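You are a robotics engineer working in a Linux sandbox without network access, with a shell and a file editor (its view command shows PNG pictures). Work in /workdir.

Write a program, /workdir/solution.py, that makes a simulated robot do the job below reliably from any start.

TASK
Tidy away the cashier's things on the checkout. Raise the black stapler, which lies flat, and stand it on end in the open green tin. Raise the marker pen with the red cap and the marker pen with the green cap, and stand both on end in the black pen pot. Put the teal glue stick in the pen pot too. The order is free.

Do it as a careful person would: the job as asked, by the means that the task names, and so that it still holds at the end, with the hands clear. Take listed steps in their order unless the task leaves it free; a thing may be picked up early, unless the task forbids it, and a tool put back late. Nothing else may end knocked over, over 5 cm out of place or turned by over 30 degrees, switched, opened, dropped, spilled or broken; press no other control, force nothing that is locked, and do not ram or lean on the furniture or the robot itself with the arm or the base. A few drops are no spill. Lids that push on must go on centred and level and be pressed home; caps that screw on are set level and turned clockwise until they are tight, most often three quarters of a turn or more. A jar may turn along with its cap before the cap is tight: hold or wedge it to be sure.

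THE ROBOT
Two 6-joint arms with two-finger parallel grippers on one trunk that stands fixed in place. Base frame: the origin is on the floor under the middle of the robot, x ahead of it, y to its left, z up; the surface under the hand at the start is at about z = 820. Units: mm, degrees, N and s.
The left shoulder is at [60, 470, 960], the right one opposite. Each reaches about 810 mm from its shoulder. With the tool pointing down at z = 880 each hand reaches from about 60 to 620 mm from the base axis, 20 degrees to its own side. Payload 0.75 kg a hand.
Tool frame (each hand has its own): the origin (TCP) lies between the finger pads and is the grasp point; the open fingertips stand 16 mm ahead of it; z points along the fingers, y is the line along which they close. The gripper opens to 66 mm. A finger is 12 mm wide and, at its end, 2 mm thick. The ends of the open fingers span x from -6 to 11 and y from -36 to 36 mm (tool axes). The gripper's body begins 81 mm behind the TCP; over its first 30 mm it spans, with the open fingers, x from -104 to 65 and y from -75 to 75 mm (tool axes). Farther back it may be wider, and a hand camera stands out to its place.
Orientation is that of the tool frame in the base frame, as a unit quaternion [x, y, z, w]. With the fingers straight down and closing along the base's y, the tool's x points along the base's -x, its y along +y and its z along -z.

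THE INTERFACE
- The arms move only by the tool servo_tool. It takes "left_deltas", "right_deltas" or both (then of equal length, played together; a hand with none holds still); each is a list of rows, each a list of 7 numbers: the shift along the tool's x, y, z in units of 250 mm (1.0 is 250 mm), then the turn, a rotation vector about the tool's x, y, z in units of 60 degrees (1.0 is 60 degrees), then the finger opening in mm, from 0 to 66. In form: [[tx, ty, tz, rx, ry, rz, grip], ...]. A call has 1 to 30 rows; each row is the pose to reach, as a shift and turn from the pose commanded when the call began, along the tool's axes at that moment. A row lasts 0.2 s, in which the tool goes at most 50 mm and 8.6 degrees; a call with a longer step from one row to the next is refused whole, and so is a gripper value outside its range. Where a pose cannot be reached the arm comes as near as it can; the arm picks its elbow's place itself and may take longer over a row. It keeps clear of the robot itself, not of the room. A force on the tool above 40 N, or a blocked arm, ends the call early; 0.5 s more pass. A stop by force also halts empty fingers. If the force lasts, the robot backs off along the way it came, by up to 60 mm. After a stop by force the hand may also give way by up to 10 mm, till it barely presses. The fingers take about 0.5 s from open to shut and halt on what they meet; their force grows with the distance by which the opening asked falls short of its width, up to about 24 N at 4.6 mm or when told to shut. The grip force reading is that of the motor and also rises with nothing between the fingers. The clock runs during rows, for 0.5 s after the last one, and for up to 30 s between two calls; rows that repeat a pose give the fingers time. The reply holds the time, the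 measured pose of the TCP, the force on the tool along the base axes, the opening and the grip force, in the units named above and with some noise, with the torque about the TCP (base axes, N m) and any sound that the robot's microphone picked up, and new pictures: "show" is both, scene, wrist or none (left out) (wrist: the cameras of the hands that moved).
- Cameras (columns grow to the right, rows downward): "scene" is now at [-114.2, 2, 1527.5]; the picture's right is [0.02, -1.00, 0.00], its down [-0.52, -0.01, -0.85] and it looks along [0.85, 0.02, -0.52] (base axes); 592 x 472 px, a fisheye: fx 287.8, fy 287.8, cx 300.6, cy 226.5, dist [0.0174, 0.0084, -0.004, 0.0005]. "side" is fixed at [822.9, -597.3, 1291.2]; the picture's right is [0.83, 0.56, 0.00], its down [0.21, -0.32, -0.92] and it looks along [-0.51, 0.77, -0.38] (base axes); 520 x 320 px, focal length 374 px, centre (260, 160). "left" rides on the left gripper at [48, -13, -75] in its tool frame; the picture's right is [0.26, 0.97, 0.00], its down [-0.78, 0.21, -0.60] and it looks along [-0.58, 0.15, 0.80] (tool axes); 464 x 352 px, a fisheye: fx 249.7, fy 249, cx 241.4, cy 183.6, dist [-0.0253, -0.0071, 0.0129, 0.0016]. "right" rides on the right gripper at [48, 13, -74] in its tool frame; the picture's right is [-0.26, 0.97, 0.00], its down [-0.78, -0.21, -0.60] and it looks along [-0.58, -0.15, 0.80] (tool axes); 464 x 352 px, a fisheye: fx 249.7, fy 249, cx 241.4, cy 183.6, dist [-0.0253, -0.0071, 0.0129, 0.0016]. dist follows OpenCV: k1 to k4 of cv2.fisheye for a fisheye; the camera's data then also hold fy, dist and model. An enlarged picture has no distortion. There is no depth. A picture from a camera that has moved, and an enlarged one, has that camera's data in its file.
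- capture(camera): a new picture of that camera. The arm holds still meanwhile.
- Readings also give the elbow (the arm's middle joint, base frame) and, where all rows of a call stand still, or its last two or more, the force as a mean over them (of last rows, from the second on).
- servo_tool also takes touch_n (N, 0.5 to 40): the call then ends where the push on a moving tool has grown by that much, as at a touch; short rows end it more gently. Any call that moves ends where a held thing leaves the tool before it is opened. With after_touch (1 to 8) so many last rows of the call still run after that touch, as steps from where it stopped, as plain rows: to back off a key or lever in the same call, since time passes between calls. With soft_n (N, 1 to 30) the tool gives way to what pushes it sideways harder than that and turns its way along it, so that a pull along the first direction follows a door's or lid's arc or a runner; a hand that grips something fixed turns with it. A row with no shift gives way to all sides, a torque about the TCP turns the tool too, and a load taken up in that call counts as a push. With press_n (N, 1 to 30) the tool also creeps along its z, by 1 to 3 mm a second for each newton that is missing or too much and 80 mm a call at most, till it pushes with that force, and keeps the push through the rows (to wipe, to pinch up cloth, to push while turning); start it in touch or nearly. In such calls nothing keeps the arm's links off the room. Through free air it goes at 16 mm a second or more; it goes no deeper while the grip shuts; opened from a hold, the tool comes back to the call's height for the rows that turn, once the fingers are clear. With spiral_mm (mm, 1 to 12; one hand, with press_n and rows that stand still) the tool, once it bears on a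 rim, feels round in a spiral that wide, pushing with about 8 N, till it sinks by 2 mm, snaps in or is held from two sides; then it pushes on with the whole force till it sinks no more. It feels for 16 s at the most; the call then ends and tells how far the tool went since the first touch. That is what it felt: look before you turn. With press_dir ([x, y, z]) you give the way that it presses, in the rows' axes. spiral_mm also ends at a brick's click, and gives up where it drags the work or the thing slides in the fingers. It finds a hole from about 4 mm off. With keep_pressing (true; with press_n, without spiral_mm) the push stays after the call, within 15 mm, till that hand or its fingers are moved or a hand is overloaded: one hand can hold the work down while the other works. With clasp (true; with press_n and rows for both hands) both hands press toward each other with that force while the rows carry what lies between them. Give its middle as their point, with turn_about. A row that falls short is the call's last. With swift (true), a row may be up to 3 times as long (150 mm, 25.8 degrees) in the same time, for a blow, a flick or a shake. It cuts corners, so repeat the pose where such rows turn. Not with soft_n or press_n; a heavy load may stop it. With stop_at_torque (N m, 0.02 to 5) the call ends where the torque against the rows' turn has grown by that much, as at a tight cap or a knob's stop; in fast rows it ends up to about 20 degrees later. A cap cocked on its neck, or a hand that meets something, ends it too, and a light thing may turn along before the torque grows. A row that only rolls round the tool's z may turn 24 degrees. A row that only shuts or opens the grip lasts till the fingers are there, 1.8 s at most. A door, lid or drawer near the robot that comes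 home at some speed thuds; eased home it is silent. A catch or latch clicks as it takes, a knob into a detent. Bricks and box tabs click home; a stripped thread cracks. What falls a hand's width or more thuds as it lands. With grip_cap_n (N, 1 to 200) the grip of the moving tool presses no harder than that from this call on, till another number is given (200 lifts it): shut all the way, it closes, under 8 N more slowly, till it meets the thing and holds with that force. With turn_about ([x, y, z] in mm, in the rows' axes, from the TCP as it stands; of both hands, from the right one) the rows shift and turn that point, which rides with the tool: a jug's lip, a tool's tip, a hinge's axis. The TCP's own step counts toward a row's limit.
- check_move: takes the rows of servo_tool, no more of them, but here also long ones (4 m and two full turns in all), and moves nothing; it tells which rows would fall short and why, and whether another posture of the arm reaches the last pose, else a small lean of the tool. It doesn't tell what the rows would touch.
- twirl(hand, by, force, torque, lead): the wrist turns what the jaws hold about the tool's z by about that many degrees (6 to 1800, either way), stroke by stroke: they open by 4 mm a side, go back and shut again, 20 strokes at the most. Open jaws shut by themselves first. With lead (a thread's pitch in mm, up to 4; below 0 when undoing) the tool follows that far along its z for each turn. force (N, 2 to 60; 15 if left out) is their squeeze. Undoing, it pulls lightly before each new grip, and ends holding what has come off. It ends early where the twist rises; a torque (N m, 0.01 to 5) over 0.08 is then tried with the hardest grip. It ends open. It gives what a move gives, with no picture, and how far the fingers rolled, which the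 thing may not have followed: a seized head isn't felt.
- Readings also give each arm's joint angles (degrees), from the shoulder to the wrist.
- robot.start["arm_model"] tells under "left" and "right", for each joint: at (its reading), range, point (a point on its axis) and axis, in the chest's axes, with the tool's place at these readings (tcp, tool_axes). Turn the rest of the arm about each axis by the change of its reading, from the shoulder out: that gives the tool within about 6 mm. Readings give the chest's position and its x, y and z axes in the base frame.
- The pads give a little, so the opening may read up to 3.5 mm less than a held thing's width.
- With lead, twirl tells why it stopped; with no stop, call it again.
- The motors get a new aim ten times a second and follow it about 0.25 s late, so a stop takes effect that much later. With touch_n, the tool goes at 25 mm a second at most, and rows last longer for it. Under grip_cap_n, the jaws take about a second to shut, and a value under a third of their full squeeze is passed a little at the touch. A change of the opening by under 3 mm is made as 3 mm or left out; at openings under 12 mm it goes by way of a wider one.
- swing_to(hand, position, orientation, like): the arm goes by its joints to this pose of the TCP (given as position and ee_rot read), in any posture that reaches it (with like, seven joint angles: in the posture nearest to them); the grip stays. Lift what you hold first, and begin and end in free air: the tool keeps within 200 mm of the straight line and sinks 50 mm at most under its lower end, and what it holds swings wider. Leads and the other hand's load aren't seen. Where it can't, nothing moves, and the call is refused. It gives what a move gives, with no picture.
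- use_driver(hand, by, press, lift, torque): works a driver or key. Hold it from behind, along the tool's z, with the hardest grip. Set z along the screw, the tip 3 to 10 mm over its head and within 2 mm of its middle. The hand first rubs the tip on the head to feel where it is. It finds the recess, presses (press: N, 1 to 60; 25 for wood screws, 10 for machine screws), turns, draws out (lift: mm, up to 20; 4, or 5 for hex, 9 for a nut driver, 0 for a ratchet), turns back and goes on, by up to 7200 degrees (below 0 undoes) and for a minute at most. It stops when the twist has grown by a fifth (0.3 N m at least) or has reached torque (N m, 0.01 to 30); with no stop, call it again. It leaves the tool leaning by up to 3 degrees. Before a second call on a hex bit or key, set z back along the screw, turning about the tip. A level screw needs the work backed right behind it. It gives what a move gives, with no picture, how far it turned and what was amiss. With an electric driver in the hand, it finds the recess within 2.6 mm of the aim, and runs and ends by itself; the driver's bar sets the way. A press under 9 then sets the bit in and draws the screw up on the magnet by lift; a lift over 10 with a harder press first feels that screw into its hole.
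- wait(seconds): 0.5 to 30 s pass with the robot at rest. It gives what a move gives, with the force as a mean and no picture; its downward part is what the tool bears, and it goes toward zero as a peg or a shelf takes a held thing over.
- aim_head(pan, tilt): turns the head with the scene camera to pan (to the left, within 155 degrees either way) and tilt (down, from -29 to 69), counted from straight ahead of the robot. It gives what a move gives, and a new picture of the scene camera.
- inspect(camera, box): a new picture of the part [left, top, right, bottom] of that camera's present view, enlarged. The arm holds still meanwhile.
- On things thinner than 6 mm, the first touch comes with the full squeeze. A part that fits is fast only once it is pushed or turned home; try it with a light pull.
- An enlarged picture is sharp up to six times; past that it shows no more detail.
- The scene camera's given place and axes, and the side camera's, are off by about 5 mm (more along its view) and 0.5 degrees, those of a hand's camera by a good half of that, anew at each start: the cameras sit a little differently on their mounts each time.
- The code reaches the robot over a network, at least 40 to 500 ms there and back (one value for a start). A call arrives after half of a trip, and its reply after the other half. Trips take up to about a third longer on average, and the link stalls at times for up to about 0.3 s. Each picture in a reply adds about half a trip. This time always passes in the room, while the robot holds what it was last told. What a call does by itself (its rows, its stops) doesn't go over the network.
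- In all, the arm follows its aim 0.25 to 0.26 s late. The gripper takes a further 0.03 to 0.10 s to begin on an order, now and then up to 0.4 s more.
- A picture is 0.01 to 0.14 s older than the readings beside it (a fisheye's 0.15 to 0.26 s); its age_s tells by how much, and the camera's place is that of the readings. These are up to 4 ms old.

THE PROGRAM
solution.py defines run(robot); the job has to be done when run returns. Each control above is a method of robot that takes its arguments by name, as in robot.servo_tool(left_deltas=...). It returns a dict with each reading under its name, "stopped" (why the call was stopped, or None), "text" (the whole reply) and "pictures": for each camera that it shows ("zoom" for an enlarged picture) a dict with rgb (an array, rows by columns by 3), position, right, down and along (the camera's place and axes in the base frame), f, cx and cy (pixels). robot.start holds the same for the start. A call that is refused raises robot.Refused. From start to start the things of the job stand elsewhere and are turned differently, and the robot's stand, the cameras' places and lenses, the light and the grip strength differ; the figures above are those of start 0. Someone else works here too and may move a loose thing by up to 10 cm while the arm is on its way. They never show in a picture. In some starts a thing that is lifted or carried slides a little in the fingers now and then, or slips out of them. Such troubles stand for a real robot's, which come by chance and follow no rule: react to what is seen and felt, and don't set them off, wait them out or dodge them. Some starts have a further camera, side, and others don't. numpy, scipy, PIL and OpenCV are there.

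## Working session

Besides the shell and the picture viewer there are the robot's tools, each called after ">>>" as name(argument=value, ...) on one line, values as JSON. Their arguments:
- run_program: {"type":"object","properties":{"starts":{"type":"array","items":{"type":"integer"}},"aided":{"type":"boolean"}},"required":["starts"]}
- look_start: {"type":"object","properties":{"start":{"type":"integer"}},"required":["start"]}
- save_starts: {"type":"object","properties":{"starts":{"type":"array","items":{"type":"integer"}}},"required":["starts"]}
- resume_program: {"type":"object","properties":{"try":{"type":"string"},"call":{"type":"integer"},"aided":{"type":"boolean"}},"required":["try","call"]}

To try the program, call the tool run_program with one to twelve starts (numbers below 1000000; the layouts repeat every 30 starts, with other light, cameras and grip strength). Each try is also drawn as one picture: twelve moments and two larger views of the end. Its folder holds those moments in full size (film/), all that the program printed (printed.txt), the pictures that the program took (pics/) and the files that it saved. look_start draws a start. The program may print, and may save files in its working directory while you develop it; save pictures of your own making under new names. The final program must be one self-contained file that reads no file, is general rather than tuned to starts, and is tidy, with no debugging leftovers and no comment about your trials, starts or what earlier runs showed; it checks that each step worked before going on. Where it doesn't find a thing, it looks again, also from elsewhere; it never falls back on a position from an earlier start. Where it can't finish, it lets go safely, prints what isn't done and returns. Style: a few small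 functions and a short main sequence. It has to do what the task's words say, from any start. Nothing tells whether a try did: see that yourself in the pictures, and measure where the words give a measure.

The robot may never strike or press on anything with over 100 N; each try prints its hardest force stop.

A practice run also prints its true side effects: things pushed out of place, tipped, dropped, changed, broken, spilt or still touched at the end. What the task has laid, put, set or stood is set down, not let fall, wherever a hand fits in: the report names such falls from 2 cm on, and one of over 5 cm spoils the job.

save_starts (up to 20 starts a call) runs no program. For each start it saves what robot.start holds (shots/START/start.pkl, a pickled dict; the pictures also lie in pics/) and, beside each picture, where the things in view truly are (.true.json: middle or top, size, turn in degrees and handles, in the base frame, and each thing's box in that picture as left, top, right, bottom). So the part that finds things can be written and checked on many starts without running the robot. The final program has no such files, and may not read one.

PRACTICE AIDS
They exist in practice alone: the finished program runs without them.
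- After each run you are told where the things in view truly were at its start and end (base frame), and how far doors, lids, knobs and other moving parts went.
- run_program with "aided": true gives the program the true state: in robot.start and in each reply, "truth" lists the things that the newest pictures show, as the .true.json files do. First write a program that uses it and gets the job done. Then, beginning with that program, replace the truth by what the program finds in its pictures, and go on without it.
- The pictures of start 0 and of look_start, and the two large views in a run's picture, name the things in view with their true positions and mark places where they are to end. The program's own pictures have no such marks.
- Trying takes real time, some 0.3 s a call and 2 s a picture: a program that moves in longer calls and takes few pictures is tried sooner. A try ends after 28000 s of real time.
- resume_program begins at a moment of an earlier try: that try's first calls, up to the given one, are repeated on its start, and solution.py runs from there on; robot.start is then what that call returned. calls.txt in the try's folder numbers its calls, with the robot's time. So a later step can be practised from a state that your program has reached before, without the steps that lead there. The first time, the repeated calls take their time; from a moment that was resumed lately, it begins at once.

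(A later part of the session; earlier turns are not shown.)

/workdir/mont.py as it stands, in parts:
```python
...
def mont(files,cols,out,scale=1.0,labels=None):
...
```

View /workdir/view/a.png

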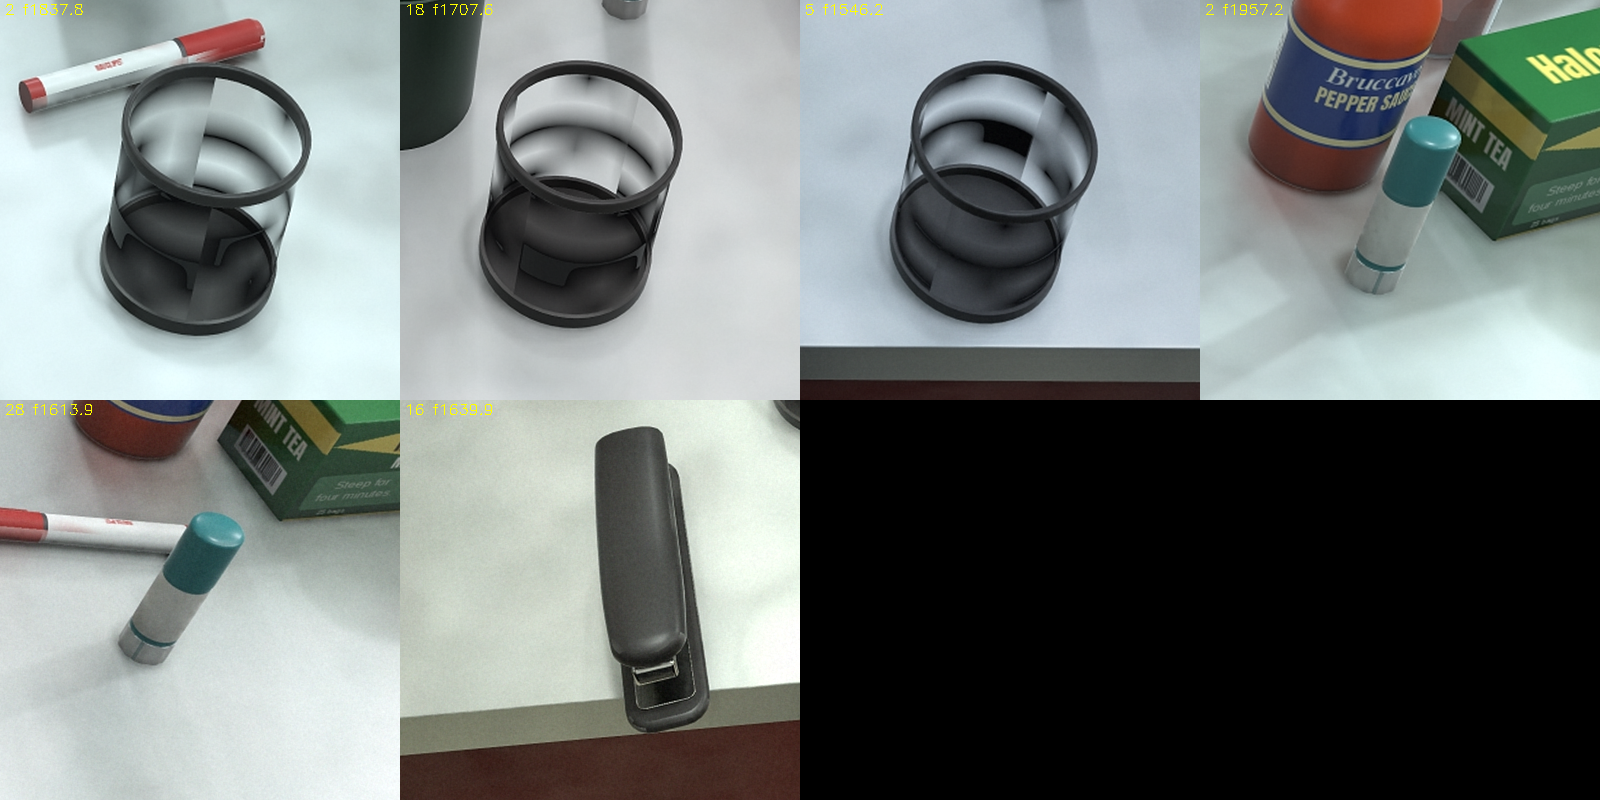

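```bash
cd /workdir && ls && cat lib0.py && cat mont.py && cat lst.py
```

```text
an1.py
an2.py
dev.py
exp1.py
kin.py
lib0.py
lst.py
mont.py
pics
runs
shots
solution.py
start0
view
import pickle, numpy as np
from scipy.spatial.transform import Rotation as Rot
np.set_printoptions(precision=1,suppress=True,linewidth=160)
LOG=[]
def Rx(a): c,s=np.cos(np.radians(a)),np.sin(np.radians(a)); return np.array([[1,0,0],[0,c,-s],[0,s,c]])
def Ry(a): c,s=np.cos(np.radians(a)),np.sin(np.radians(a)); return np.array([[c,0,s],[0,1,0],[-s,0,c]])
def Rz(a): c,s=np.cos(np.radians(a)),np.sin(np.radians(a)); return np.array([[c,-s,0],[s,c,0],[0,0,1]])
def rv(R): return Rot.from_matrix(R).as_rotvec(degrees=True)
def rm(v): return Rot.from_rotvec(v,degrees=True).as_matrix()
def down(yaw=0,tilt=0): return Rz(yaw)@Ry(180-tilt)
UP=np.array([59.5,0,300.]);FORE=300.;HAND=199.8
LO=np.array([-175,-104,2,-175,-105,-175.]);HI=np.array([175,70,178,175,126,175.])
def sgn(h): return np.array([1,1,1,1,1,1.]) if h=='right' else np.array([-1,1,1,-1,1,-1.])
def sh(h): return np.array([60,470. if h=='left' else -470.,960])
def fk(h,q):
    q=q*sgn(h);R=Rz(q[0])@Ry(q[1]);p=sh(h)+R@UP
    R=R@Ry(q[2]);p=p+R[:,2]*FORE;R=R@Rz(q[3])@Ry(q[4])@Rz(q[5])
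    return p+R[:,2]*HAND,R
def ik(h,p,R,like=None):
    w=p-R[:,2]*HAND-sh(h);a=np.linalg.norm(UP);off=np.degrees(np.arctan2(UP[0],UP[2]))
    d=np.linalg.norm(w);c=(d*d-a*a-FORE**2)/(2*a*FORE)
    if abs(c)>1: return None
    b=np.arccos(c);q1=np.degrees(np.arctan2(w[1],w[0]))
    q2=np.degrees(np.arctan2(np.hypot(w[0],w[1]),w[2])-np.arctan2(FORE*np.sin(b),a+FORE*c))-off
    q3=np.degrees(b)+off
    M=(Rz(q1)@Ry(q2+q3)).T@R;out=[]
    for s in(1,-1):
        q=np.r_[q1,q2,q3,np.degrees([np.arctan2(s*M[1,2],s*M[0,2]),s*np.arccos(np.clip(M[2,2],-1,1)),np.arctan2(s*M[2,1],-s*M[2,0])])]*sgn(h)
        if (q>LO).all() and (q<HI).all(): out.append(q)
    if not out: return None
    return min(out,key=lambda q:np.abs(q-(like if like is not None else [0,0,0,0,90,0])).sum())
class Arm:
    def __init__(s,robot,h):
        s.robot=robot;s.h=h;s.read(robot.start);s.cp,s.cR=s.p,s.R;s.grip=66
    def read(s,r,tag=None):
        h=s.h;s.r=r;s.p=np.array(r[h+'_position'],float);s.R=Rot.from_quat(r[h+'_ee_rot']).as_matrix();s.q=np.delete(r[h+'_joint angles'],2)
        if tag: LOG.append(dict(tag=tag,h=h,r=r,cp=s.cp,cR=s.cR))
        return r
    def swing(s,p,R,tag='swing'):
        p=np.array(p,float);q=ik(s.h,p,R,s.q)
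        r=s.robot.swing_to(hand=s.h,position=list(p),orientation=list(Rot.from_matrix(R).as_quat()),like=list(np.insert(q,2,0)))
        return s.done(r,p,R,tag)
    def done(s,r,p,R,tag):
        s.cp,s.cR=p,R;s.read(r,tag)
        if r['stopped']:
            print('STOP',r['clock'],r['stopped']);s.cp,s.cR=s.p,s.R
        return r
    def joints(s,q,tag='joints',speed=1):
        q0=ik(s.h,s.cp,s.cR,s.q)
        n=int(np.ceil(max(np.abs(q-q0)/np.array([2.,2,2.5,4,3.5,4]))/speed))+1
        P=[fk(s.h,q0+(q-q0)*k/n) for k in range(1,n+1)]
        for i in range(0,n,15):
            rows=[list(s.cR.T@(p-s.cp)/250)+list(rv(s.cR.T@R)/60)+[s.grip] for p,R in P[i:i+15]]
            r=s.robot.servo_tool(**{s.h+'_deltas':rows});s.done(r,*P[i:i+15][-1],tag)
            if r['stopped']: break
        return r
    def line(s,p,R=None,grip=None,step=20,hold=0,tag='line',**kw):
        R=s.cR if R is None else R;p=np.array(p,float)
        if grip is not None: s.grip=grip
        d=s.cR.T@(p-s.cp);w=rv(s.cR.T@R);n=int(max(1,np.ceil(np.linalg.norm(d)/step),np.ceil(np.linalg.norm(w)/6)))
        rows=[list(d*k/n/250)+list(w*k/n/60)+[s.grip] for k in list(range(1,n+1))+[n]*hold]
        r=s.robot.servo_tool(**{s.h+'_deltas':rows},**kw)
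        return s.done(r,p,R,tag)
    def settle(s,p,R,n=4):
        for i in range(n):
            s.line(s.cp+p-s.p,R@s.R.T@s.cR,tag='settle')

def camR(p): return np.array([p['right'],p['down'],p['along']],float).T
def proj(p,X):
    q=(np.asarray(X,float)-p['position'])@camR(p);fy=p.get('fy',p['f'])
    if p.get('model')=='fisheye':
        r=np.hypot(q[...,0],q[...,1]);th=np.arctan2(r,q[...,2]);k=p['dist']
        s=th*(1+k[0]*th**2+k[1]*th**4+k[2]*th**6+k[3]*th**8)/np.maximum(r,1e-9)
    else: s=1/q[...,2]
    return np.stack([p['cx']+p['f']*s*q[...,0],p['cy']+fy*s*q[...,1]],-1)
def shot(robot,A,cam,tag):
    r=robot.capture(camera=cam);LOG.append(dict(tag=tag,h=A.h,r={**A.r,**r},cp=A.cp,cR=A.cR));return r
def zoom(robot,A,cam,view,X,size,tag):
    u=proj(view,X);w=view['f']*size/np.linalg.norm(X-view['position'])/2
    r=robot.inspect(camera=cam,box=[int(u[0]-w),int(u[1]-w),int(u[0]+w),int(u[1]+w)])
    LOG.append(dict(tag=tag,h=A.h,r={**A.r,**r},cp=A.cp,cR=A.cR));return r
def run(robot):
    try: main(robot)
    finally: pickle.dump(LOG,open('log.pkl','wb'))
def glide(A,p,R,step=25,tol=1.5,n=12):
    for i in range(n):
        e=p-A.p;d=np.linalg.norm(e)
        if d<tol and np.linalg.norm(rv(R@A.R.T))<.7: break
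        e=e*np.array([1,1,min(1,step/max(abs(e[2]),1e-6))])
        r=A.line(A.cp+e*(1 if d>6 else .8),R@A.R.T@A.cR,step=10,tag='glide')
    return i
def intool(A,truth):
    T={t['name']:t for t in truth}
    if 'stapler arm' not in T: return None
    a=T['stapler arm'];ax=np.array(a['axis']);u=np.array(a['handles'][0])-a['pivot']
    ul=A.R.T@u
    return 'piv',A.R.T@(a['pivot']-A.p),'ang %.1f'%np.degrees(np.arctan2(ul[2],ul[0])),np.degrees(A.R.T@ax),A.r[A.h+'_gripper_width'],a['now']
import sys,cv2,numpy as np
def mont(files,cols,out,scale=1.0,labels=None):
    ims=[cv2.imread(f) if isinstance(f,str) else f for f in files]
    h=max(i.shape[0] for i in ims);w=max(i.shape[1] for i in ims)
    rows=(len(ims)+cols-1)//cols
    M=np.zeros((rows*h,cols*w,3),np.uint8)
    for k,i in enumerate(ims):
        r,c=divmod(k,cols);M[r*h:r*h+i.shape[0],c*w:c*w+i.shape[1]]=i
        lab=labels[k] if labels else (files[k][-34:] if isinstance(files[k],str) else str(k))
        cv2.putText(M,lab,(c*w+4,r*h+14),0,0.5,(0,255,255),1)
    if scale!=1: M=cv2.resize(M,None,fx=scale,fy=scale,interpolation=cv2.INTER_AREA if scale<1 else cv2.INTER_CUBIC)
    cv2.imwrite(out,M)
if __name__=='__main__':
    mont(sys.argv[4:],int(sys.argv[2]),sys.argv[1],float(sys.argv[3]))
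import json,glob,sys,pickle
for s in range(int(sys.argv[1]),int(sys.argv[2])):
    th={}
    for f in glob.glob(f'shots/{s}/pics/*.true.json'):
        for t in json.load(open(f))['things']:
            th[(t['name'],tuple(t.get('centre',t.get('top'))))]=t
    d=pickle.load(open(f'shots/{s}/start.pkl','rb'))
    print('---',s,list(d['pictures']),d['pictures']['scene']['position'],d['head pan, tilt'],d['left_position'],d['right_position'])
    for k in sorted(th):
        t=th[k]
        if t['name'] in('pot of pens',): continue
        print('   ',t['name'],t.get('centre'),t.get('size'),t.get('yaw'),t.get('tilt'),t.get('foot_top_z'),t.get('pivot',''),t.get('handles',''))
```

```bash
cd /workdir && python3 lst.py 0 30 | head -150; ls runs; ls runs/012_start2 runs/012_start2/pics
```

```text
--- 0 ['scene', 'right', 'left', 'side'] [-114.2    2.  1527.5] [1.3, 31.4] [262.7, 124.0, 1103.2] [265.5, -116.7, 1103.8]
    coffee tin [590.0, 9.0, 875.0] [90.0, 90.0, 110.0] -69.0 0 [820.0, 930.0]  
    glue stick [432.0, -165.0, 868.0] [25.0, 24.0, 97.0] -113.0 0 [820.0, 917.0]  
    marker pen [370.0, 255.0, 829.0] [135.0, 20.0, 18.0] -82.0 0 [820.0, 838.0]  
    marker pen [591.0, -138.0, 829.0] [135.0, 20.0, 18.0] -95.0 0 [820.0, 838.0]  
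    pen pot [436.0, -7.0, 869.0] [80.0, 80.0, 98.0] 14.0 0 [820.0, 918.0]  
    stapler [484.0, 264.0, 836.0] [150.0, 38.0, 32.0] 57.0 0 [820.0, 852.0]  
    stapler arm [485.0, 265.0, 861.0] None None None None [516.0, 313.0, 844.0] [[462.0, 230.0, 876.0]]
--- 1 ['scene', 'right', 'left', 'side'] [-124.2   -1.7 1504.8] [-1.2, 46.2] [286.7, 43.2, 1102.4] [293.4, -199.6, 1104.4]
    coffee tin [632.0, -48.0, 875.0] [90.0, 90.0, 110.0] 170.0 0 [820.0, 930.0]  
    glue stick [414.0, -401.0, 868.0] [25.0, 24.0, 97.0] 144.0 0 [820.0, 917.0]  
    marker pen [328.0, 211.0, 829.0] [135.0, 20.0, 18.0] -67.0 0 [820.0, 838.0]  
    marker pen [515.0, -270.0, 829.0] [135.0, 20.0, 18.0] 39.0 0 [820.0, 838.0]  
    pen pot [325.0, -79.0, 869.0] [80.0, 80.0, 98.0] 95.0 0 [820.0, 918.0]  
    pepper sauce bottle [606.0, -384.0, 902.0] [68.0, 65.0, 165.0] -94.0 0 [820.0, 985.0]  
    stapler [455.0, -13.0, 836.0] [150.0, 38.0, 32.0] -65.0 0 [820.0, 852.0]  
    stapler arm [456.0, -14.0, 861.0] None None None None [480.0, -66.0, 844.0] [[439.0, 24.0, 876.0]]
--- 2 ['scene', 'right', 'left', 'side'] [-115.4   16.1 1528.1] [9.9, 31.1] [396.2, 469.7, 1100.9] [335.6, -317.1, 1105.3]
    glue stick [591.0, -434.0, 868.0] [25.0, 24.0, 97.0] 28.0 0 [820.0, 917.0]  
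    grounds tin None [63.0, 63.0] -148.0 None None  
    marker pen [312.0, 169.0, 829.0] [135.0, 20.0, 18.0] 124.0 0 [820.0, 838.0]  
    marker pen [562.0, -170.0, 829.0] [135.0, 20.0, 18.0] -70.0 0 [820.0, 838.0]  
    pen pot [435.0, -174.0, 869.0] [80.0, 80.0, 98.0] -55.0 0 [820.0, 918.0]  
    pepper sauce bottle [686.0, -433.0, 902.0] [68.0, 65.0, 165.0] -84.0 0 [820.0, 985.0]  
    shoe polish jar [576.0, 325.0, 857.0] [60.0, 60.0, 75.0] 6.0 0 [820.0, 895.0]  
    snowman figure [601.0, 446.0, 987.0] [203.0, 160.0, 335.0] 6.0 0 [820.0, 1155.0]  
    stapler [396.0, 14.0, 836.0] [150.0, 38.0, 32.0] 166.0 0 [820.0, 852.0]  
    stapler arm [394.0, 14.0, 861.0] None None None None [338.0, 29.0, 844.0] [[434.0, 4.0, 876.0]]
--- 3 ['scene', 'right', 'left', 'side'] [-1.2440e+02 -3.0000e-01  1.5044e+03] [-0.2, 46.4] [339.4, 244.0, 1104.2] [286.6, -49.8, 1103.1]
    coffee tin [567.0, 71.0, 875.0] [90.0, 90.0, 110.0] 77.0 0 [820.0, 930.0]  
    glue stick [580.0, -187.0, 868.0] [25.0, 24.0, 97.0] -107.0 0 [820.0, 917.0]  
    marker pen [315.0, 381.0, 829.0] [135.0, 20.0, 18.0] -47.0 0 [820.0, 838.0]  
    marker pen [525.0, -56.0, 829.0] [135.0, 20.0, 18.0] -139.0 0 [820.0, 838.0]  
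    pen pot [381.0, -36.0, 869.0] [80.0, 80.0, 98.0] 96.0 0 [820.0, 918.0]  
    produce bag roll [697.0, 309.0, 856.0] [310.0, 82.0, 71.0] 41.0 0 [820.0, 891.0]  
    shoe polish jar [572.0, 516.0, 857.0] [60.0, 60.0, 75.0] 3.0 0 [820.0, 895.0]  
    stapler [465.0, 331.0, 836.0] [150.0, 38.0, 32.0] 85.0 0 [820.0, 852.0]  
    stapler arm [465.0, 332.0, 861.0] None None None None [470.0, 390.0, 844.0] [[462.0, 291.0, 876.0]]
--- 4 ['scene', 'right', 'left', 'side'] [-121.1   -6.5 1510.7] [-4.4, 42.2] [307.8, 175.4, 1104.4] [300.5, -470.1, 1157.7]
    coffee tin [631.0, 86.0, 875.0] [90.0, 90.0, 110.0] -58.0 0 [820.0, 930.0]  
    food tin [580.0, -453.0, 875.0] [74.0, 72.0, 110.0] -68.0 0 [820.0, 930.0]  
    food tin [604.0, -552.0, 875.0] [74.0, 72.0, 110.0] -87.0 0 [820.0, 930.0]  
    glue stick [454.0, -144.0, 868.0] [25.0, 24.0, 97.0] 97.0 0 [820.0, 917.0]  
    grounds tin None [63.0, 63.0] -58.0 None None  
    marker pen [302.0, 301.0, 829.0] [135.0, 20.0, 18.0] -73.0 0 [820.0, 838.0]  
    marker pen [497.0, -49.0, 829.0] [135.0, 20.0, 18.0] 6.0 0 [820.0, 838.0]  
    pen pot [395.0, 83.0, 869.0] [80.0, 80.0, 98.0] -79.0 0 [820.0, 918.0]  
    stapler [405.0, 280.0, 836.0] [150.0, 38.0, 32.0] 112.0 0 [820.0, 852.0]  
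    stapler arm [404.0, 281.0, 861.0] None None None None [382.0, 335.0, 844.0] [[420.0, 243.0, 876.0]]
    tea box [594.0, -322.0, 860.0] [130.0, 70.0, 80.0] -75.0 0 [820.0, 900.0]  
--- 5 ['scene', 'right', 'left', 'side'] [-125.5  -10.3 1503.9] [-7.2, 46.9] [277.4, 85.6, 1103.5] [305.5, -180.1, 1139.8]
    coffee tin [617.0, -4.0, 875.0] [90.0, 90.0, 110.0] -157.0 0 [820.0, 930.0]  
    glue stick [438.0, -230.0, 868.0] [25.0, 24.0, 97.0] -75.0 0 [820.0, 917.0]  
    marker pen [293.0, 330.0, 829.0] [135.0, 20.0, 18.0] 81.0 0 [820.0, 838.0]  
    marker pen [558.0, -154.0, 829.0] [135.0, 20.0, 18.0] 110.0 0 [820.0, 838.0]  
    pen pot [270.0, -156.0, 869.0] [80.0, 80.0, 98.0] -177.0 0 [820.0, 918.0]  
    pepper sauce bottle [581.0, -309.0, 902.0] [68.0, 65.0, 165.0] -91.0 0 [820.0, 985.0]  
    stapler [346.0, 103.0, 836.0] [150.0, 38.0, 32.0] -144.0 0 [820.0, 852.0]  
    stapler arm [345.0, 102.0, 861.0] None None None None [298.0, 68.0, 844.0] [[379.0, 126.0, 876.0]]
    tea box [550.0, -428.0, 860.0] [130.0, 70.0, 80.0] -79.0 0 [820.0, 900.0]  
--- 6 ['scene', 'right', 'left', 'side'] [-131.8  -34.2 1504.5] [-24.5, 46.4] [277.8, 84.1, 1104.0] [260.3, -128.2, 1103.9]
    coffee tin [621.0, 18.0, 875.0] [90.0, 90.0, 110.0] -144.0 0 [820.0, 930.0]  
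    glue stick [387.0, -334.0, 868.0] [25.0, 24.0, 97.0] -175.0 0 [820.0, 917.0]  
    marker pen [381.0, 209.0, 829.0] [135.0, 20.0, 18.0] -156.0 0 [820.0, 838.0]  
    marker pen [454.0, -219.0, 829.0] [135.0, 20.0, 18.0] 72.0 0 [820.0, 838.0]  
    pen pot [336.0, -70.0, 869.0] [80.0, 80.0, 98.0] -176.0 0 [820.0, 918.0]  
    pepper sauce bottle [582.0, -324.0, 902.0] [68.0, 65.0, 165.0] -88.0 0 [820.0, 985.0]  
    stapler [363.0, 77.0, 836.0] [150.0, 38.0, 32.0] -119.0 0 [820.0, 852.0]  
    stapler arm [363.0, 76.0, 861.0] None None None None [335.0, 26.0, 844.0] [[383.0, 112.0, 876.0]]
--- 7 ['scene', 'right', 'left', 'side'] [-140.    -6.6 1485.4] [-5.6, 60.9] [314.8, 163.5, 1103.7] [268.9, -109.0, 1132.4]
    coffee tin [678.0, 100.0, 875.0] [90.0, 90.0, 110.0] 3.0 0 [820.0, 930.0]  
    glue stick [548.0, -245.0, 868.0] [25.0, 24.0, 97.0] 14.0 0 [820.0, 917.0]  
    marker pen [390.0, 362.0, 829.0] [135.0, 20.0, 18.0] -171.0 0 [820.0, 838.0]  
    marker pen [649.0, -70.0, 829.0] [135.0, 20.0, 18.0] 21.0 0 [820.0, 838.0]  
    pen pot [451.0, -72.0, 869.0] [80.0, 80.0, 98.0] -170.0 0 [820.0, 918.0]  
    stapler [529.0, 84.0, 836.0] [150.0, 38.0, 32.0] 29.0 0 [820.0, 852.0]  
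    stapler arm [531.0, 85.0, 861.0] None None None None [581.0, 113.0, 844.0] [[494.0, 65.0, 876.0]]
--- 8 ['scene', 'right', 'left', 'side'] [-119.7  -11.5 1514.7] [-7.5, 39.6] [276.3, 89.1, 1103.3] [310.4, -171.1, 1103.7]
    coffee tin [555.0, -4.0, 875.0] [90.0, 90.0, 110.0] -4.0 0 [820.0, 930.0]  
    glue stick [497.0, -286.0, 868.0] [25.0, 24.0, 97.0] -74.0 0 [820.0, 917.0]  
    grounds tin None [63.0, 63.0] -4.0 None None  
    marker pen [323.0, 329.0, 829.0] [135.0, 20.0, 18.0] -118.0 0 [820.0, 838.0]  
    marker pen [634.0, -151.0, 829.0] [135.0, 20.0, 18.0] 117.0 0 [820.0, 838.0]  
    pen pot [338.0, -139.0, 869.0] [80.0, 80.0, 98.0] 175.0 0 [820.0, 918.0]  
    pepper sauce bottle [641.0, -289.0, 902.0] [68.0, 65.0, 165.0] -89.0 0 [820.0, 985.0]  
    stapler [380.0, 66.0, 836.0] [150.0, 38.0, 32.0] -3.0 0 [820.0, 852.0]  
    stapler arm [382.0, 66.0, 861.0] None None None None [439.0, 63.0, 844.0] [[340.0, 68.0, 876.0]]
--- 9 ['scene', 'right', 'left', 'side'] [-127.7   39.9 1516.2] [26.7, 38.6] [271.4, 103.6, 1103.8] [272.5, -100.2, 1103.1]
    coffee tin [595.0, 31.0, 875.0] [90.0, 90.0, 110.0] 4.0 0 [820.0, 930.0]  
    glue stick [517.0, -250.0, 868.0] [25.0, 24.0, 97.0] 161.0 0 [820.0, 917.0]  
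    marker pen [427.0, 334.0, 829.0] [135.0, 20.0, 18.0] 132.0 0 [820.0, 838.0]  
    marker pen [464.0, -140.0, 829.0] [135.0, 20.0, 18.0] 149.0 0 [820.0, 838.0]  
    pen pot [297.0, -75.0, 869.0] [80.0, 80.0, 98.0] -52.0 0 [820.0, 918.0]  
    pepper sauce bottle [582.0, -322.0, 902.0] [68.0, 65.0, 165.0] -93.0 0 [820.0, 985.0]  
    stapler [443.0, 61.0, 836.0] [150.0, 38.0, 32.0] -155.0 0 [820.0, 852.0]  
    stapler arm [442.0, 61.0, 861.0] None None None None [390.0, 36.0, 844.0] [[479.0, 78.0, 876.0]]
--- 10 ['scene', 'right', 'left', 'side'] [-122.2   24.9 1515.4] [16.4, 39.1] [266.9, 114.8, 1103.8] [298.0, -192.2, 1104.3]
    coffee tin [641.0, -94.0, 875.0] [90.0, 90.0, 110.0] -132.0 0 [820.0, 930.0]  
    glue stick [418.0, -290.0, 868.0] [25.0, 24.0, 97.0] 142.0 0 [820.0, 917.0]  
    grounds tin None [63.0, 63.0] -132.0 None None  
    marker pen [334.0, 353.0, 829.0] [135.0, 20.0, 18.0] -97.0 0 [820.0, 838.0]  
    marker pen [475.0, -166.0, 829.0] [135.0, 20.0, 18.0] -152.0 0 [820.0, 838.0]  
    pen pot [452.0, -60.0, 869.0] [80.0, 80.0, 98.0] 149.0 0 [820.0, 918.0]  
    pepper sauce bottle [610.0, -336.0, 902.0] [68.0, 65.0, 165.0] -88.0 0 [820.0, 985.0]  
    stapler [419.0, 53.0, 836.0] [150.0, 38.0, 32.0] -155.0 0 [820.0, 852.0]  
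    stapler arm [418.0, 53.0, 861.0] None None None None [366.0, 28.0, 844.0] [[455.0, 71.0, 876.0]]
--- 11 ['scene', 'right', 'left', 'side'] [-133.2   17.1 1494.6] [13.0, 53.5] [274.6, 95.5, 1103.1] [271.1, -103.0, 1103.3]
    coffee tin [480.0, 8.0, 875.0] [90.0, 90.0, 110.0] 120.0 0 [820.0, 930.0]  
    glue stick [511.0, -247.0, 868.0] [25.0, 24.0, 97.0] 0.0 0 [820.0, 917.0]  
    marker pen [503.0, 319.0, 829.0] [135.0, 20.0, 18.0] -81.0 0 [820.0, 838.0]  
    marker pen [505.0, -170.0, 829.0] [135.0, 20.0, 18.0] 22.0 0 [820.0, 838.0]  
    pen pot [284.0, -114.0, 869.0] [80.0, 80.0, 98.0] 102.0 0 [820.0, 918.0]  
    pepper sauce bottle [590.0, -334.0, 902.0] [68.0, 65.0, 165.0] -93.0 0 [820.0, 985.0]  
    stapler [433.0, 173.0, 836.0] [150.0, 38.0, 32.0] 153.0 0 [820.0, 852.0]  
    stapler arm [432.0, 173.0, 861.0] None None None None [381.0, 200.0, 844.0] [[469.0, 154.0, 876.0]]
--- 12 ['scene', 'right', 'left', 'side'] [-128.7   -9.3 1498.8] [-6.7, 50.5] [278.4, 83.8, 1103.9] [262.2, -124.6, 1103.7]
    glue stick [380.0, -377.0, 868.0] [25.0, 24.0, 97.0] 154.0 0 [820.0, 917.0]  
    marker pen [414.0, 280.0, 829.0] [135.0, 20.0, 18.0] 109.0 0 [820.0, 838.0]  
    marker pen [449.0, -145.0, 829.0] [135.0, 20.0, 18.0] 63.0 0 [820.0, 838.0]  
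    pen pot [329.0, -69.0, 869.0] [80.0, 80.0, 98.0] 31.0 0 [820.0, 918.0]  
    stapler [359.0, 62.0, 836.0] [150.0, 38.0, 32.0] 24.0 0 [820.0, 852.0]  
    stapler arm [360.0, 62.0, 861.0] None None None None [413.0, 86.0, 844.0] [[323.0, 46.0, 876.0]]
--- 13 ['scene', 'right', 'left', 'side'] [-133.5  -11.6 1493. ] [-8.9, 54.7] [282.8, 67.2, 1102.8] [259.5, -130.8, 1103.9]
    coffee tin [620.0, -121.0, 875.0] [90.0, 90.0, 110.0] 22.0 0 [820.0, 930.0]  
    glue stick [411.0, -235.0, 868.0] [25.0, 24.0, 97.0] 33.0 0 [820.0, 917.0]  
    marker pen [487.0, 221.0, 829.0] [135.0, 20.0, 18.0] 36.0 0 [820.0, 838.0]  
    marker pen [546.0, -272.0, 829.0] [135.0, 20.0, 18.0] -78.0 0 [820.0, 838.0]  
    pen pot [422.0, -67.0, 869.0] [80.0, 80.0, 98.0] -67.0 0 [820.0, 918.0]  
    stapler [420.0, 57.0, 836.0] [150.0, 38.0, 32.0] 18.0 0 [820.0, 852.0]  
    stapler arm [421.0, 57.0, 861.0] None None None None [476.0, 75.0, 844.0] [[382.0, 44.0, 876.0]]
--- 14 ['scene', 'right', 'left', 'side'] [-142.3  -19.  1485.5] [-16.3, 60.9] [299.7, 470.2, 1139.3] [314.3, -393.3, 1142.6]
    glue stick [546.0, -587.0, 868.0] [25.0, 24.0, 97.0] 113.0 0 [820.0, 917.0]  
    grounds tin None [63.0, 63.0] -62.0 None None  
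    marker pen [419.0, 96.0, 829.0] [135.0, 20.0, 18.0] 16.0 0 [820.0, 838.0]  
    marker pen [613.0, -414.0, 829.0] [135.0, 20.0, 18.0] 151.0 0 [820.0, 838.0]  
    pen pot [367.0, -325.0, 869.0] [80.0, 80.0, 98.0] 9.0 0 [820.0, 918.0]  
    snowman figure [594.0, 310.0, 987.0] [203.0, 160.0, 335.0] 7.0 0 [820.0, 1155.0]  
    stapler [415.0, -125.0, 836.0] [150.0, 38.0, 32.0] 46.0 0 [820.0, 852.0]  
    stapler arm [416.0, -123.0, 861.0] None None None None [456.0, -82.0, 844.0] [[388.0, -153.0, 876.0]]
--- 15 ['scene', 'right', 'left', 'side'] [-128.5   19.2 1501.6] [13.8, 48.4] [312.4, 168.2, 1124.8] [277.6, -84.8, 1103.1]
    coffee tin [534.0, 41.0, 875.0] [90.0, 90.0, 110.0] 121.0 0 [820.0, 930.0]  
    glue stick [507.0, -226.0, 868.0] [25.0, 24.0, 97.0] -85.0 0 [820.0, 917.0]  
    marker pen [395.0, 404.0, 829.0] [135.0, 20.0, 18.0] 124.0 0 [820.0, 838.0]  
    marker pen [601.0, -76.0, 829.0] [135.0, 20.0, 18.0] -176.0 0 [820.0, 838.0]  
    pen pot [327.0, -26.0, 869.0] [80.0, 80.0, 98.0] -41.0 0 [820.0, 918.0]  
    stapler [306.0, 205.0, 836.0] [150.0, 38.0, 32.0] 108.0 0 [820.0, 852.0]  
    stapler arm [306.0, 206.0, 861.0] None None None None [288.0, 261.0, 844.0] [[319.0, 167.0, 876.0]]
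--- 16 ['scene', 'right', 'left', 'side'] [-150.9  -11.3 1476.8] [-11.4, 68.8] [294.4, 197.5, 1128.1] [285.4, -52.9, 1102.1]
    coffee tin [554.0, 91.0, 875.0] [90.0, 90.0, 110.0] 102.0 0 [820.0, 930.0]  
    glue stick [496.0, -292.0, 868.0] [25.0, 24.0, 97.0] 159.0 0 [820.0, 917.0]  
003_start0
004_start0
005_start0
006_start0
007_start0
008_start0
008_start11
008_start4
009_start0
010_start15
011_start3
012_start12
012_start14
012_start16
012_start18
012_start2
012_start22
012_start23
012_start26
012_start28
012_start4
012_start5
012_start7
runs/012_start2:
calls.txt
film
film.png
log.pkl
pics
printed.txt
solution.py

runs/012_start2/pics:
000_left.json
000_left.png
000_right.json
000_right.png
000_scene.json
000_scene.png
000_side.json
000_side.png
003_scene.json
003_scene.png
004_zoom.json
004_zoom.png
005_zoom.json
005_zoom.png
006_zoom.json
006_zoom.png
007_zoom.json
007_zoom.png
008_zoom.json
008_zoom.png
009_zoom.json
009_zoom.png
010_zoom.json
010_zoom.png
011_zoom.json
011_zoom.png
```

```bash
cd /workdir && cat exp1.py && cat dev.py && python3 -c "
import pickle,numpy as np,cv2
from mont import mont
ims=[];lab=[]
for s in (2,4,7,16,23,28):
    L=pickle.load(open(f'runs/012_start{s}/log.pkl','rb'))
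    for e in L:
        if e['tag']=='wide':
            p=e['r']['pictures']['zoom'];ims.append(p['rgb'][:,:,::-1].copy());lab.append(str(s));print({k:v for k,v in p.items() if k!='rgb'},p['rgb'].shape)
mont(ims,3,'view/a.png',1,lab)
"
```

```text
def main(robot):
    L=Arm(robot,'left');Rr=Arm(robot,'right')
    Rr.swing([260,-470,1130],down());L.swing([260,470,1130],down())
    r=robot.aim_head(pan=0,tilt=45);view=r['pictures']['scene'];L.read(r,'raw')
    for y in(-330,330):
        zoom(robot,L,'scene',view,np.array([450,y,850.]),900,'tile')
    zoom(robot,L,'scene',view,np.array([450,0,850.]),1250,'wide')
    seen=[]
    for t in r['truth']:
        if t['name'] in('stapler','marker pen','glue stick','pen pot','coffee tin'):
            zoom(robot,L,'scene',view,np.array(t['centre']),260,'z '+t['name'])
import json,pickle,glob,numpy as np,cv2
from scipy.spatial.transform import Rotation as Rot
from scipy.optimize import least_squares
np.set_printoptions(precision=2,suppress=True,linewidth=160)
def camR(p):
    R=np.array([p['right'],p['down'],p['along']],float).T
    u,_,v=np.linalg.svd(R);return u@v
def proj(p,X,R=None,c=None):
    R=camR(p) if R is None else R; c=np.array(p['position']) if c is None else c
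    q=(np.asarray(X,float)-c)@R
    fy=p.get('fy',p['f'])
    if p.get('model')=='fisheye':
        r=np.hypot(q[...,0],q[...,1]);th=np.arctan2(r,q[...,2]);k=p['dist']
        s=th*(1+k[0]*th**2+k[1]*th**4+k[2]*th**6+k[3]*th**8)/np.maximum(r,1e-9)
    else: s=1/q[...,2]
    return np.stack([p['cx']+p['f']*s*q[...,0],p['cy']+fy*s*q[...,1]],-1)
def corners(t):
    s=np.array(t['size'])/2
    C=np.array([[a,b,c] for a in(-1,1) for b in(-1,1) for c in(-1,1)])*s
    return np.array(t['centre'])+Rot.from_euler('z',t['yaw'],degrees=True).apply(C)
def boxpose(p,things,shape):
    ts=[t for t in things if 'box' in t and 'size' in t and t.get('tilt',0)==0 and t['box'][0]>1 and t['box'][1]>1 and t['box'][2]<shape[1]-2 and t['box'][3]<shape[0]-2]
    if len(ts)<3: return None
    R0=camR(p);c0=np.array(p['position'])
    def res(x):
        R=Rot.from_rotvec(np.radians(x[3:])).as_matrix()@R0;out=[]
        for t in ts:
            u=proj(p,corners(t),R,c0+x[:3]);out+=list(np.r_[u.min(0),u.max(0)]-t['box'])
        return np.r_[out,x[:3]/60,x[3:]/20]
    r=least_squares(res,np.zeros(6))
    return r.x,np.sqrt(np.mean(r.fun[:-6]**2)),np.sqrt(np.mean(res(np.zeros(6))[:-6]**2)),len(ts)
{'position': array([-123.2,   -0. , 1506.4]), 'right': array([-9.e-04, -1.e+00,  0.e+00]), 'down': array([-7.077e-01,  7.000e-04, -7.065e-01]), 'along': array([ 7.065e-01, -7.000e-04, -7.077e-01]), 'f': 259.9, 'cx': 297.2, 'cy': 255.7, 'age_s': 0.23} (592, 592, 3)
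{'position': array([-123.1,    0. , 1506.6]), 'right': array([ 6.e-04, -1.e+00,  0.e+00]), 'down': array([-7.063e-01, -4.000e-04, -7.079e-01]), 'along': array([ 7.079e-01,  4.000e-04, -7.063e-01]), 'f': 258.9, 'cx': 296.0, 'cy': 255.8, 'age_s': 0.198} (592, 592, 3)
{'position': array([-1.2320e+02, -1.0000e-01,  1.5064e+03]), 'right': array([-0.0012, -1.    ,  0.    ]), 'down': array([-0.7079,  0.0009, -0.7063]), 'along': array([ 0.7063, -0.0009, -0.7079]), 'f': 258.9, 'cx': 298.3, 'cy': 255.7, 'age_s': 0.185} (592, 592, 3)
{'position': array([-1.2310e+02, -1.0000e-01,  1.5066e+03]), 'right': array([-9.e-04, -1.e+00,  0.e+00]), 'down': array([-7.066e-01,  7.000e-04, -7.076e-01]), 'along': array([ 7.076e-01, -7.000e-04, -7.066e-01]), 'f': 258.9, 'cx': 298.3, 'cy': 255.7, 'age_s': 0.204} (592, 592, 3)
{'position': array([-1.2320e+02,  1.0000e-01,  1.5065e+03]), 'right': array([ 0.0013, -1.    ,  0.    ]), 'down': array([-0.7068, -0.0009, -0.7074]), 'along': array([ 0.7074,  0.0009, -0.7068]), 'f': 258.9, 'cx': 296.0, 'cy': 255.8, 'age_s': 0.203} (592, 592, 3)
{'position': array([-1.2320e+02, -1.0000e-01,  1.5064e+03]), 'right': array([-0.0015, -1.    ,  0.    ]), 'down': array([-0.7078,  0.0011, -0.7064]), 'along': array([ 0.7064, -0.0011, -0.7078]), 'f': 258.9, 'cx': 298.3, 'cy': 255.7, 'age_s': 0.239} (592, 592, 3)
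```

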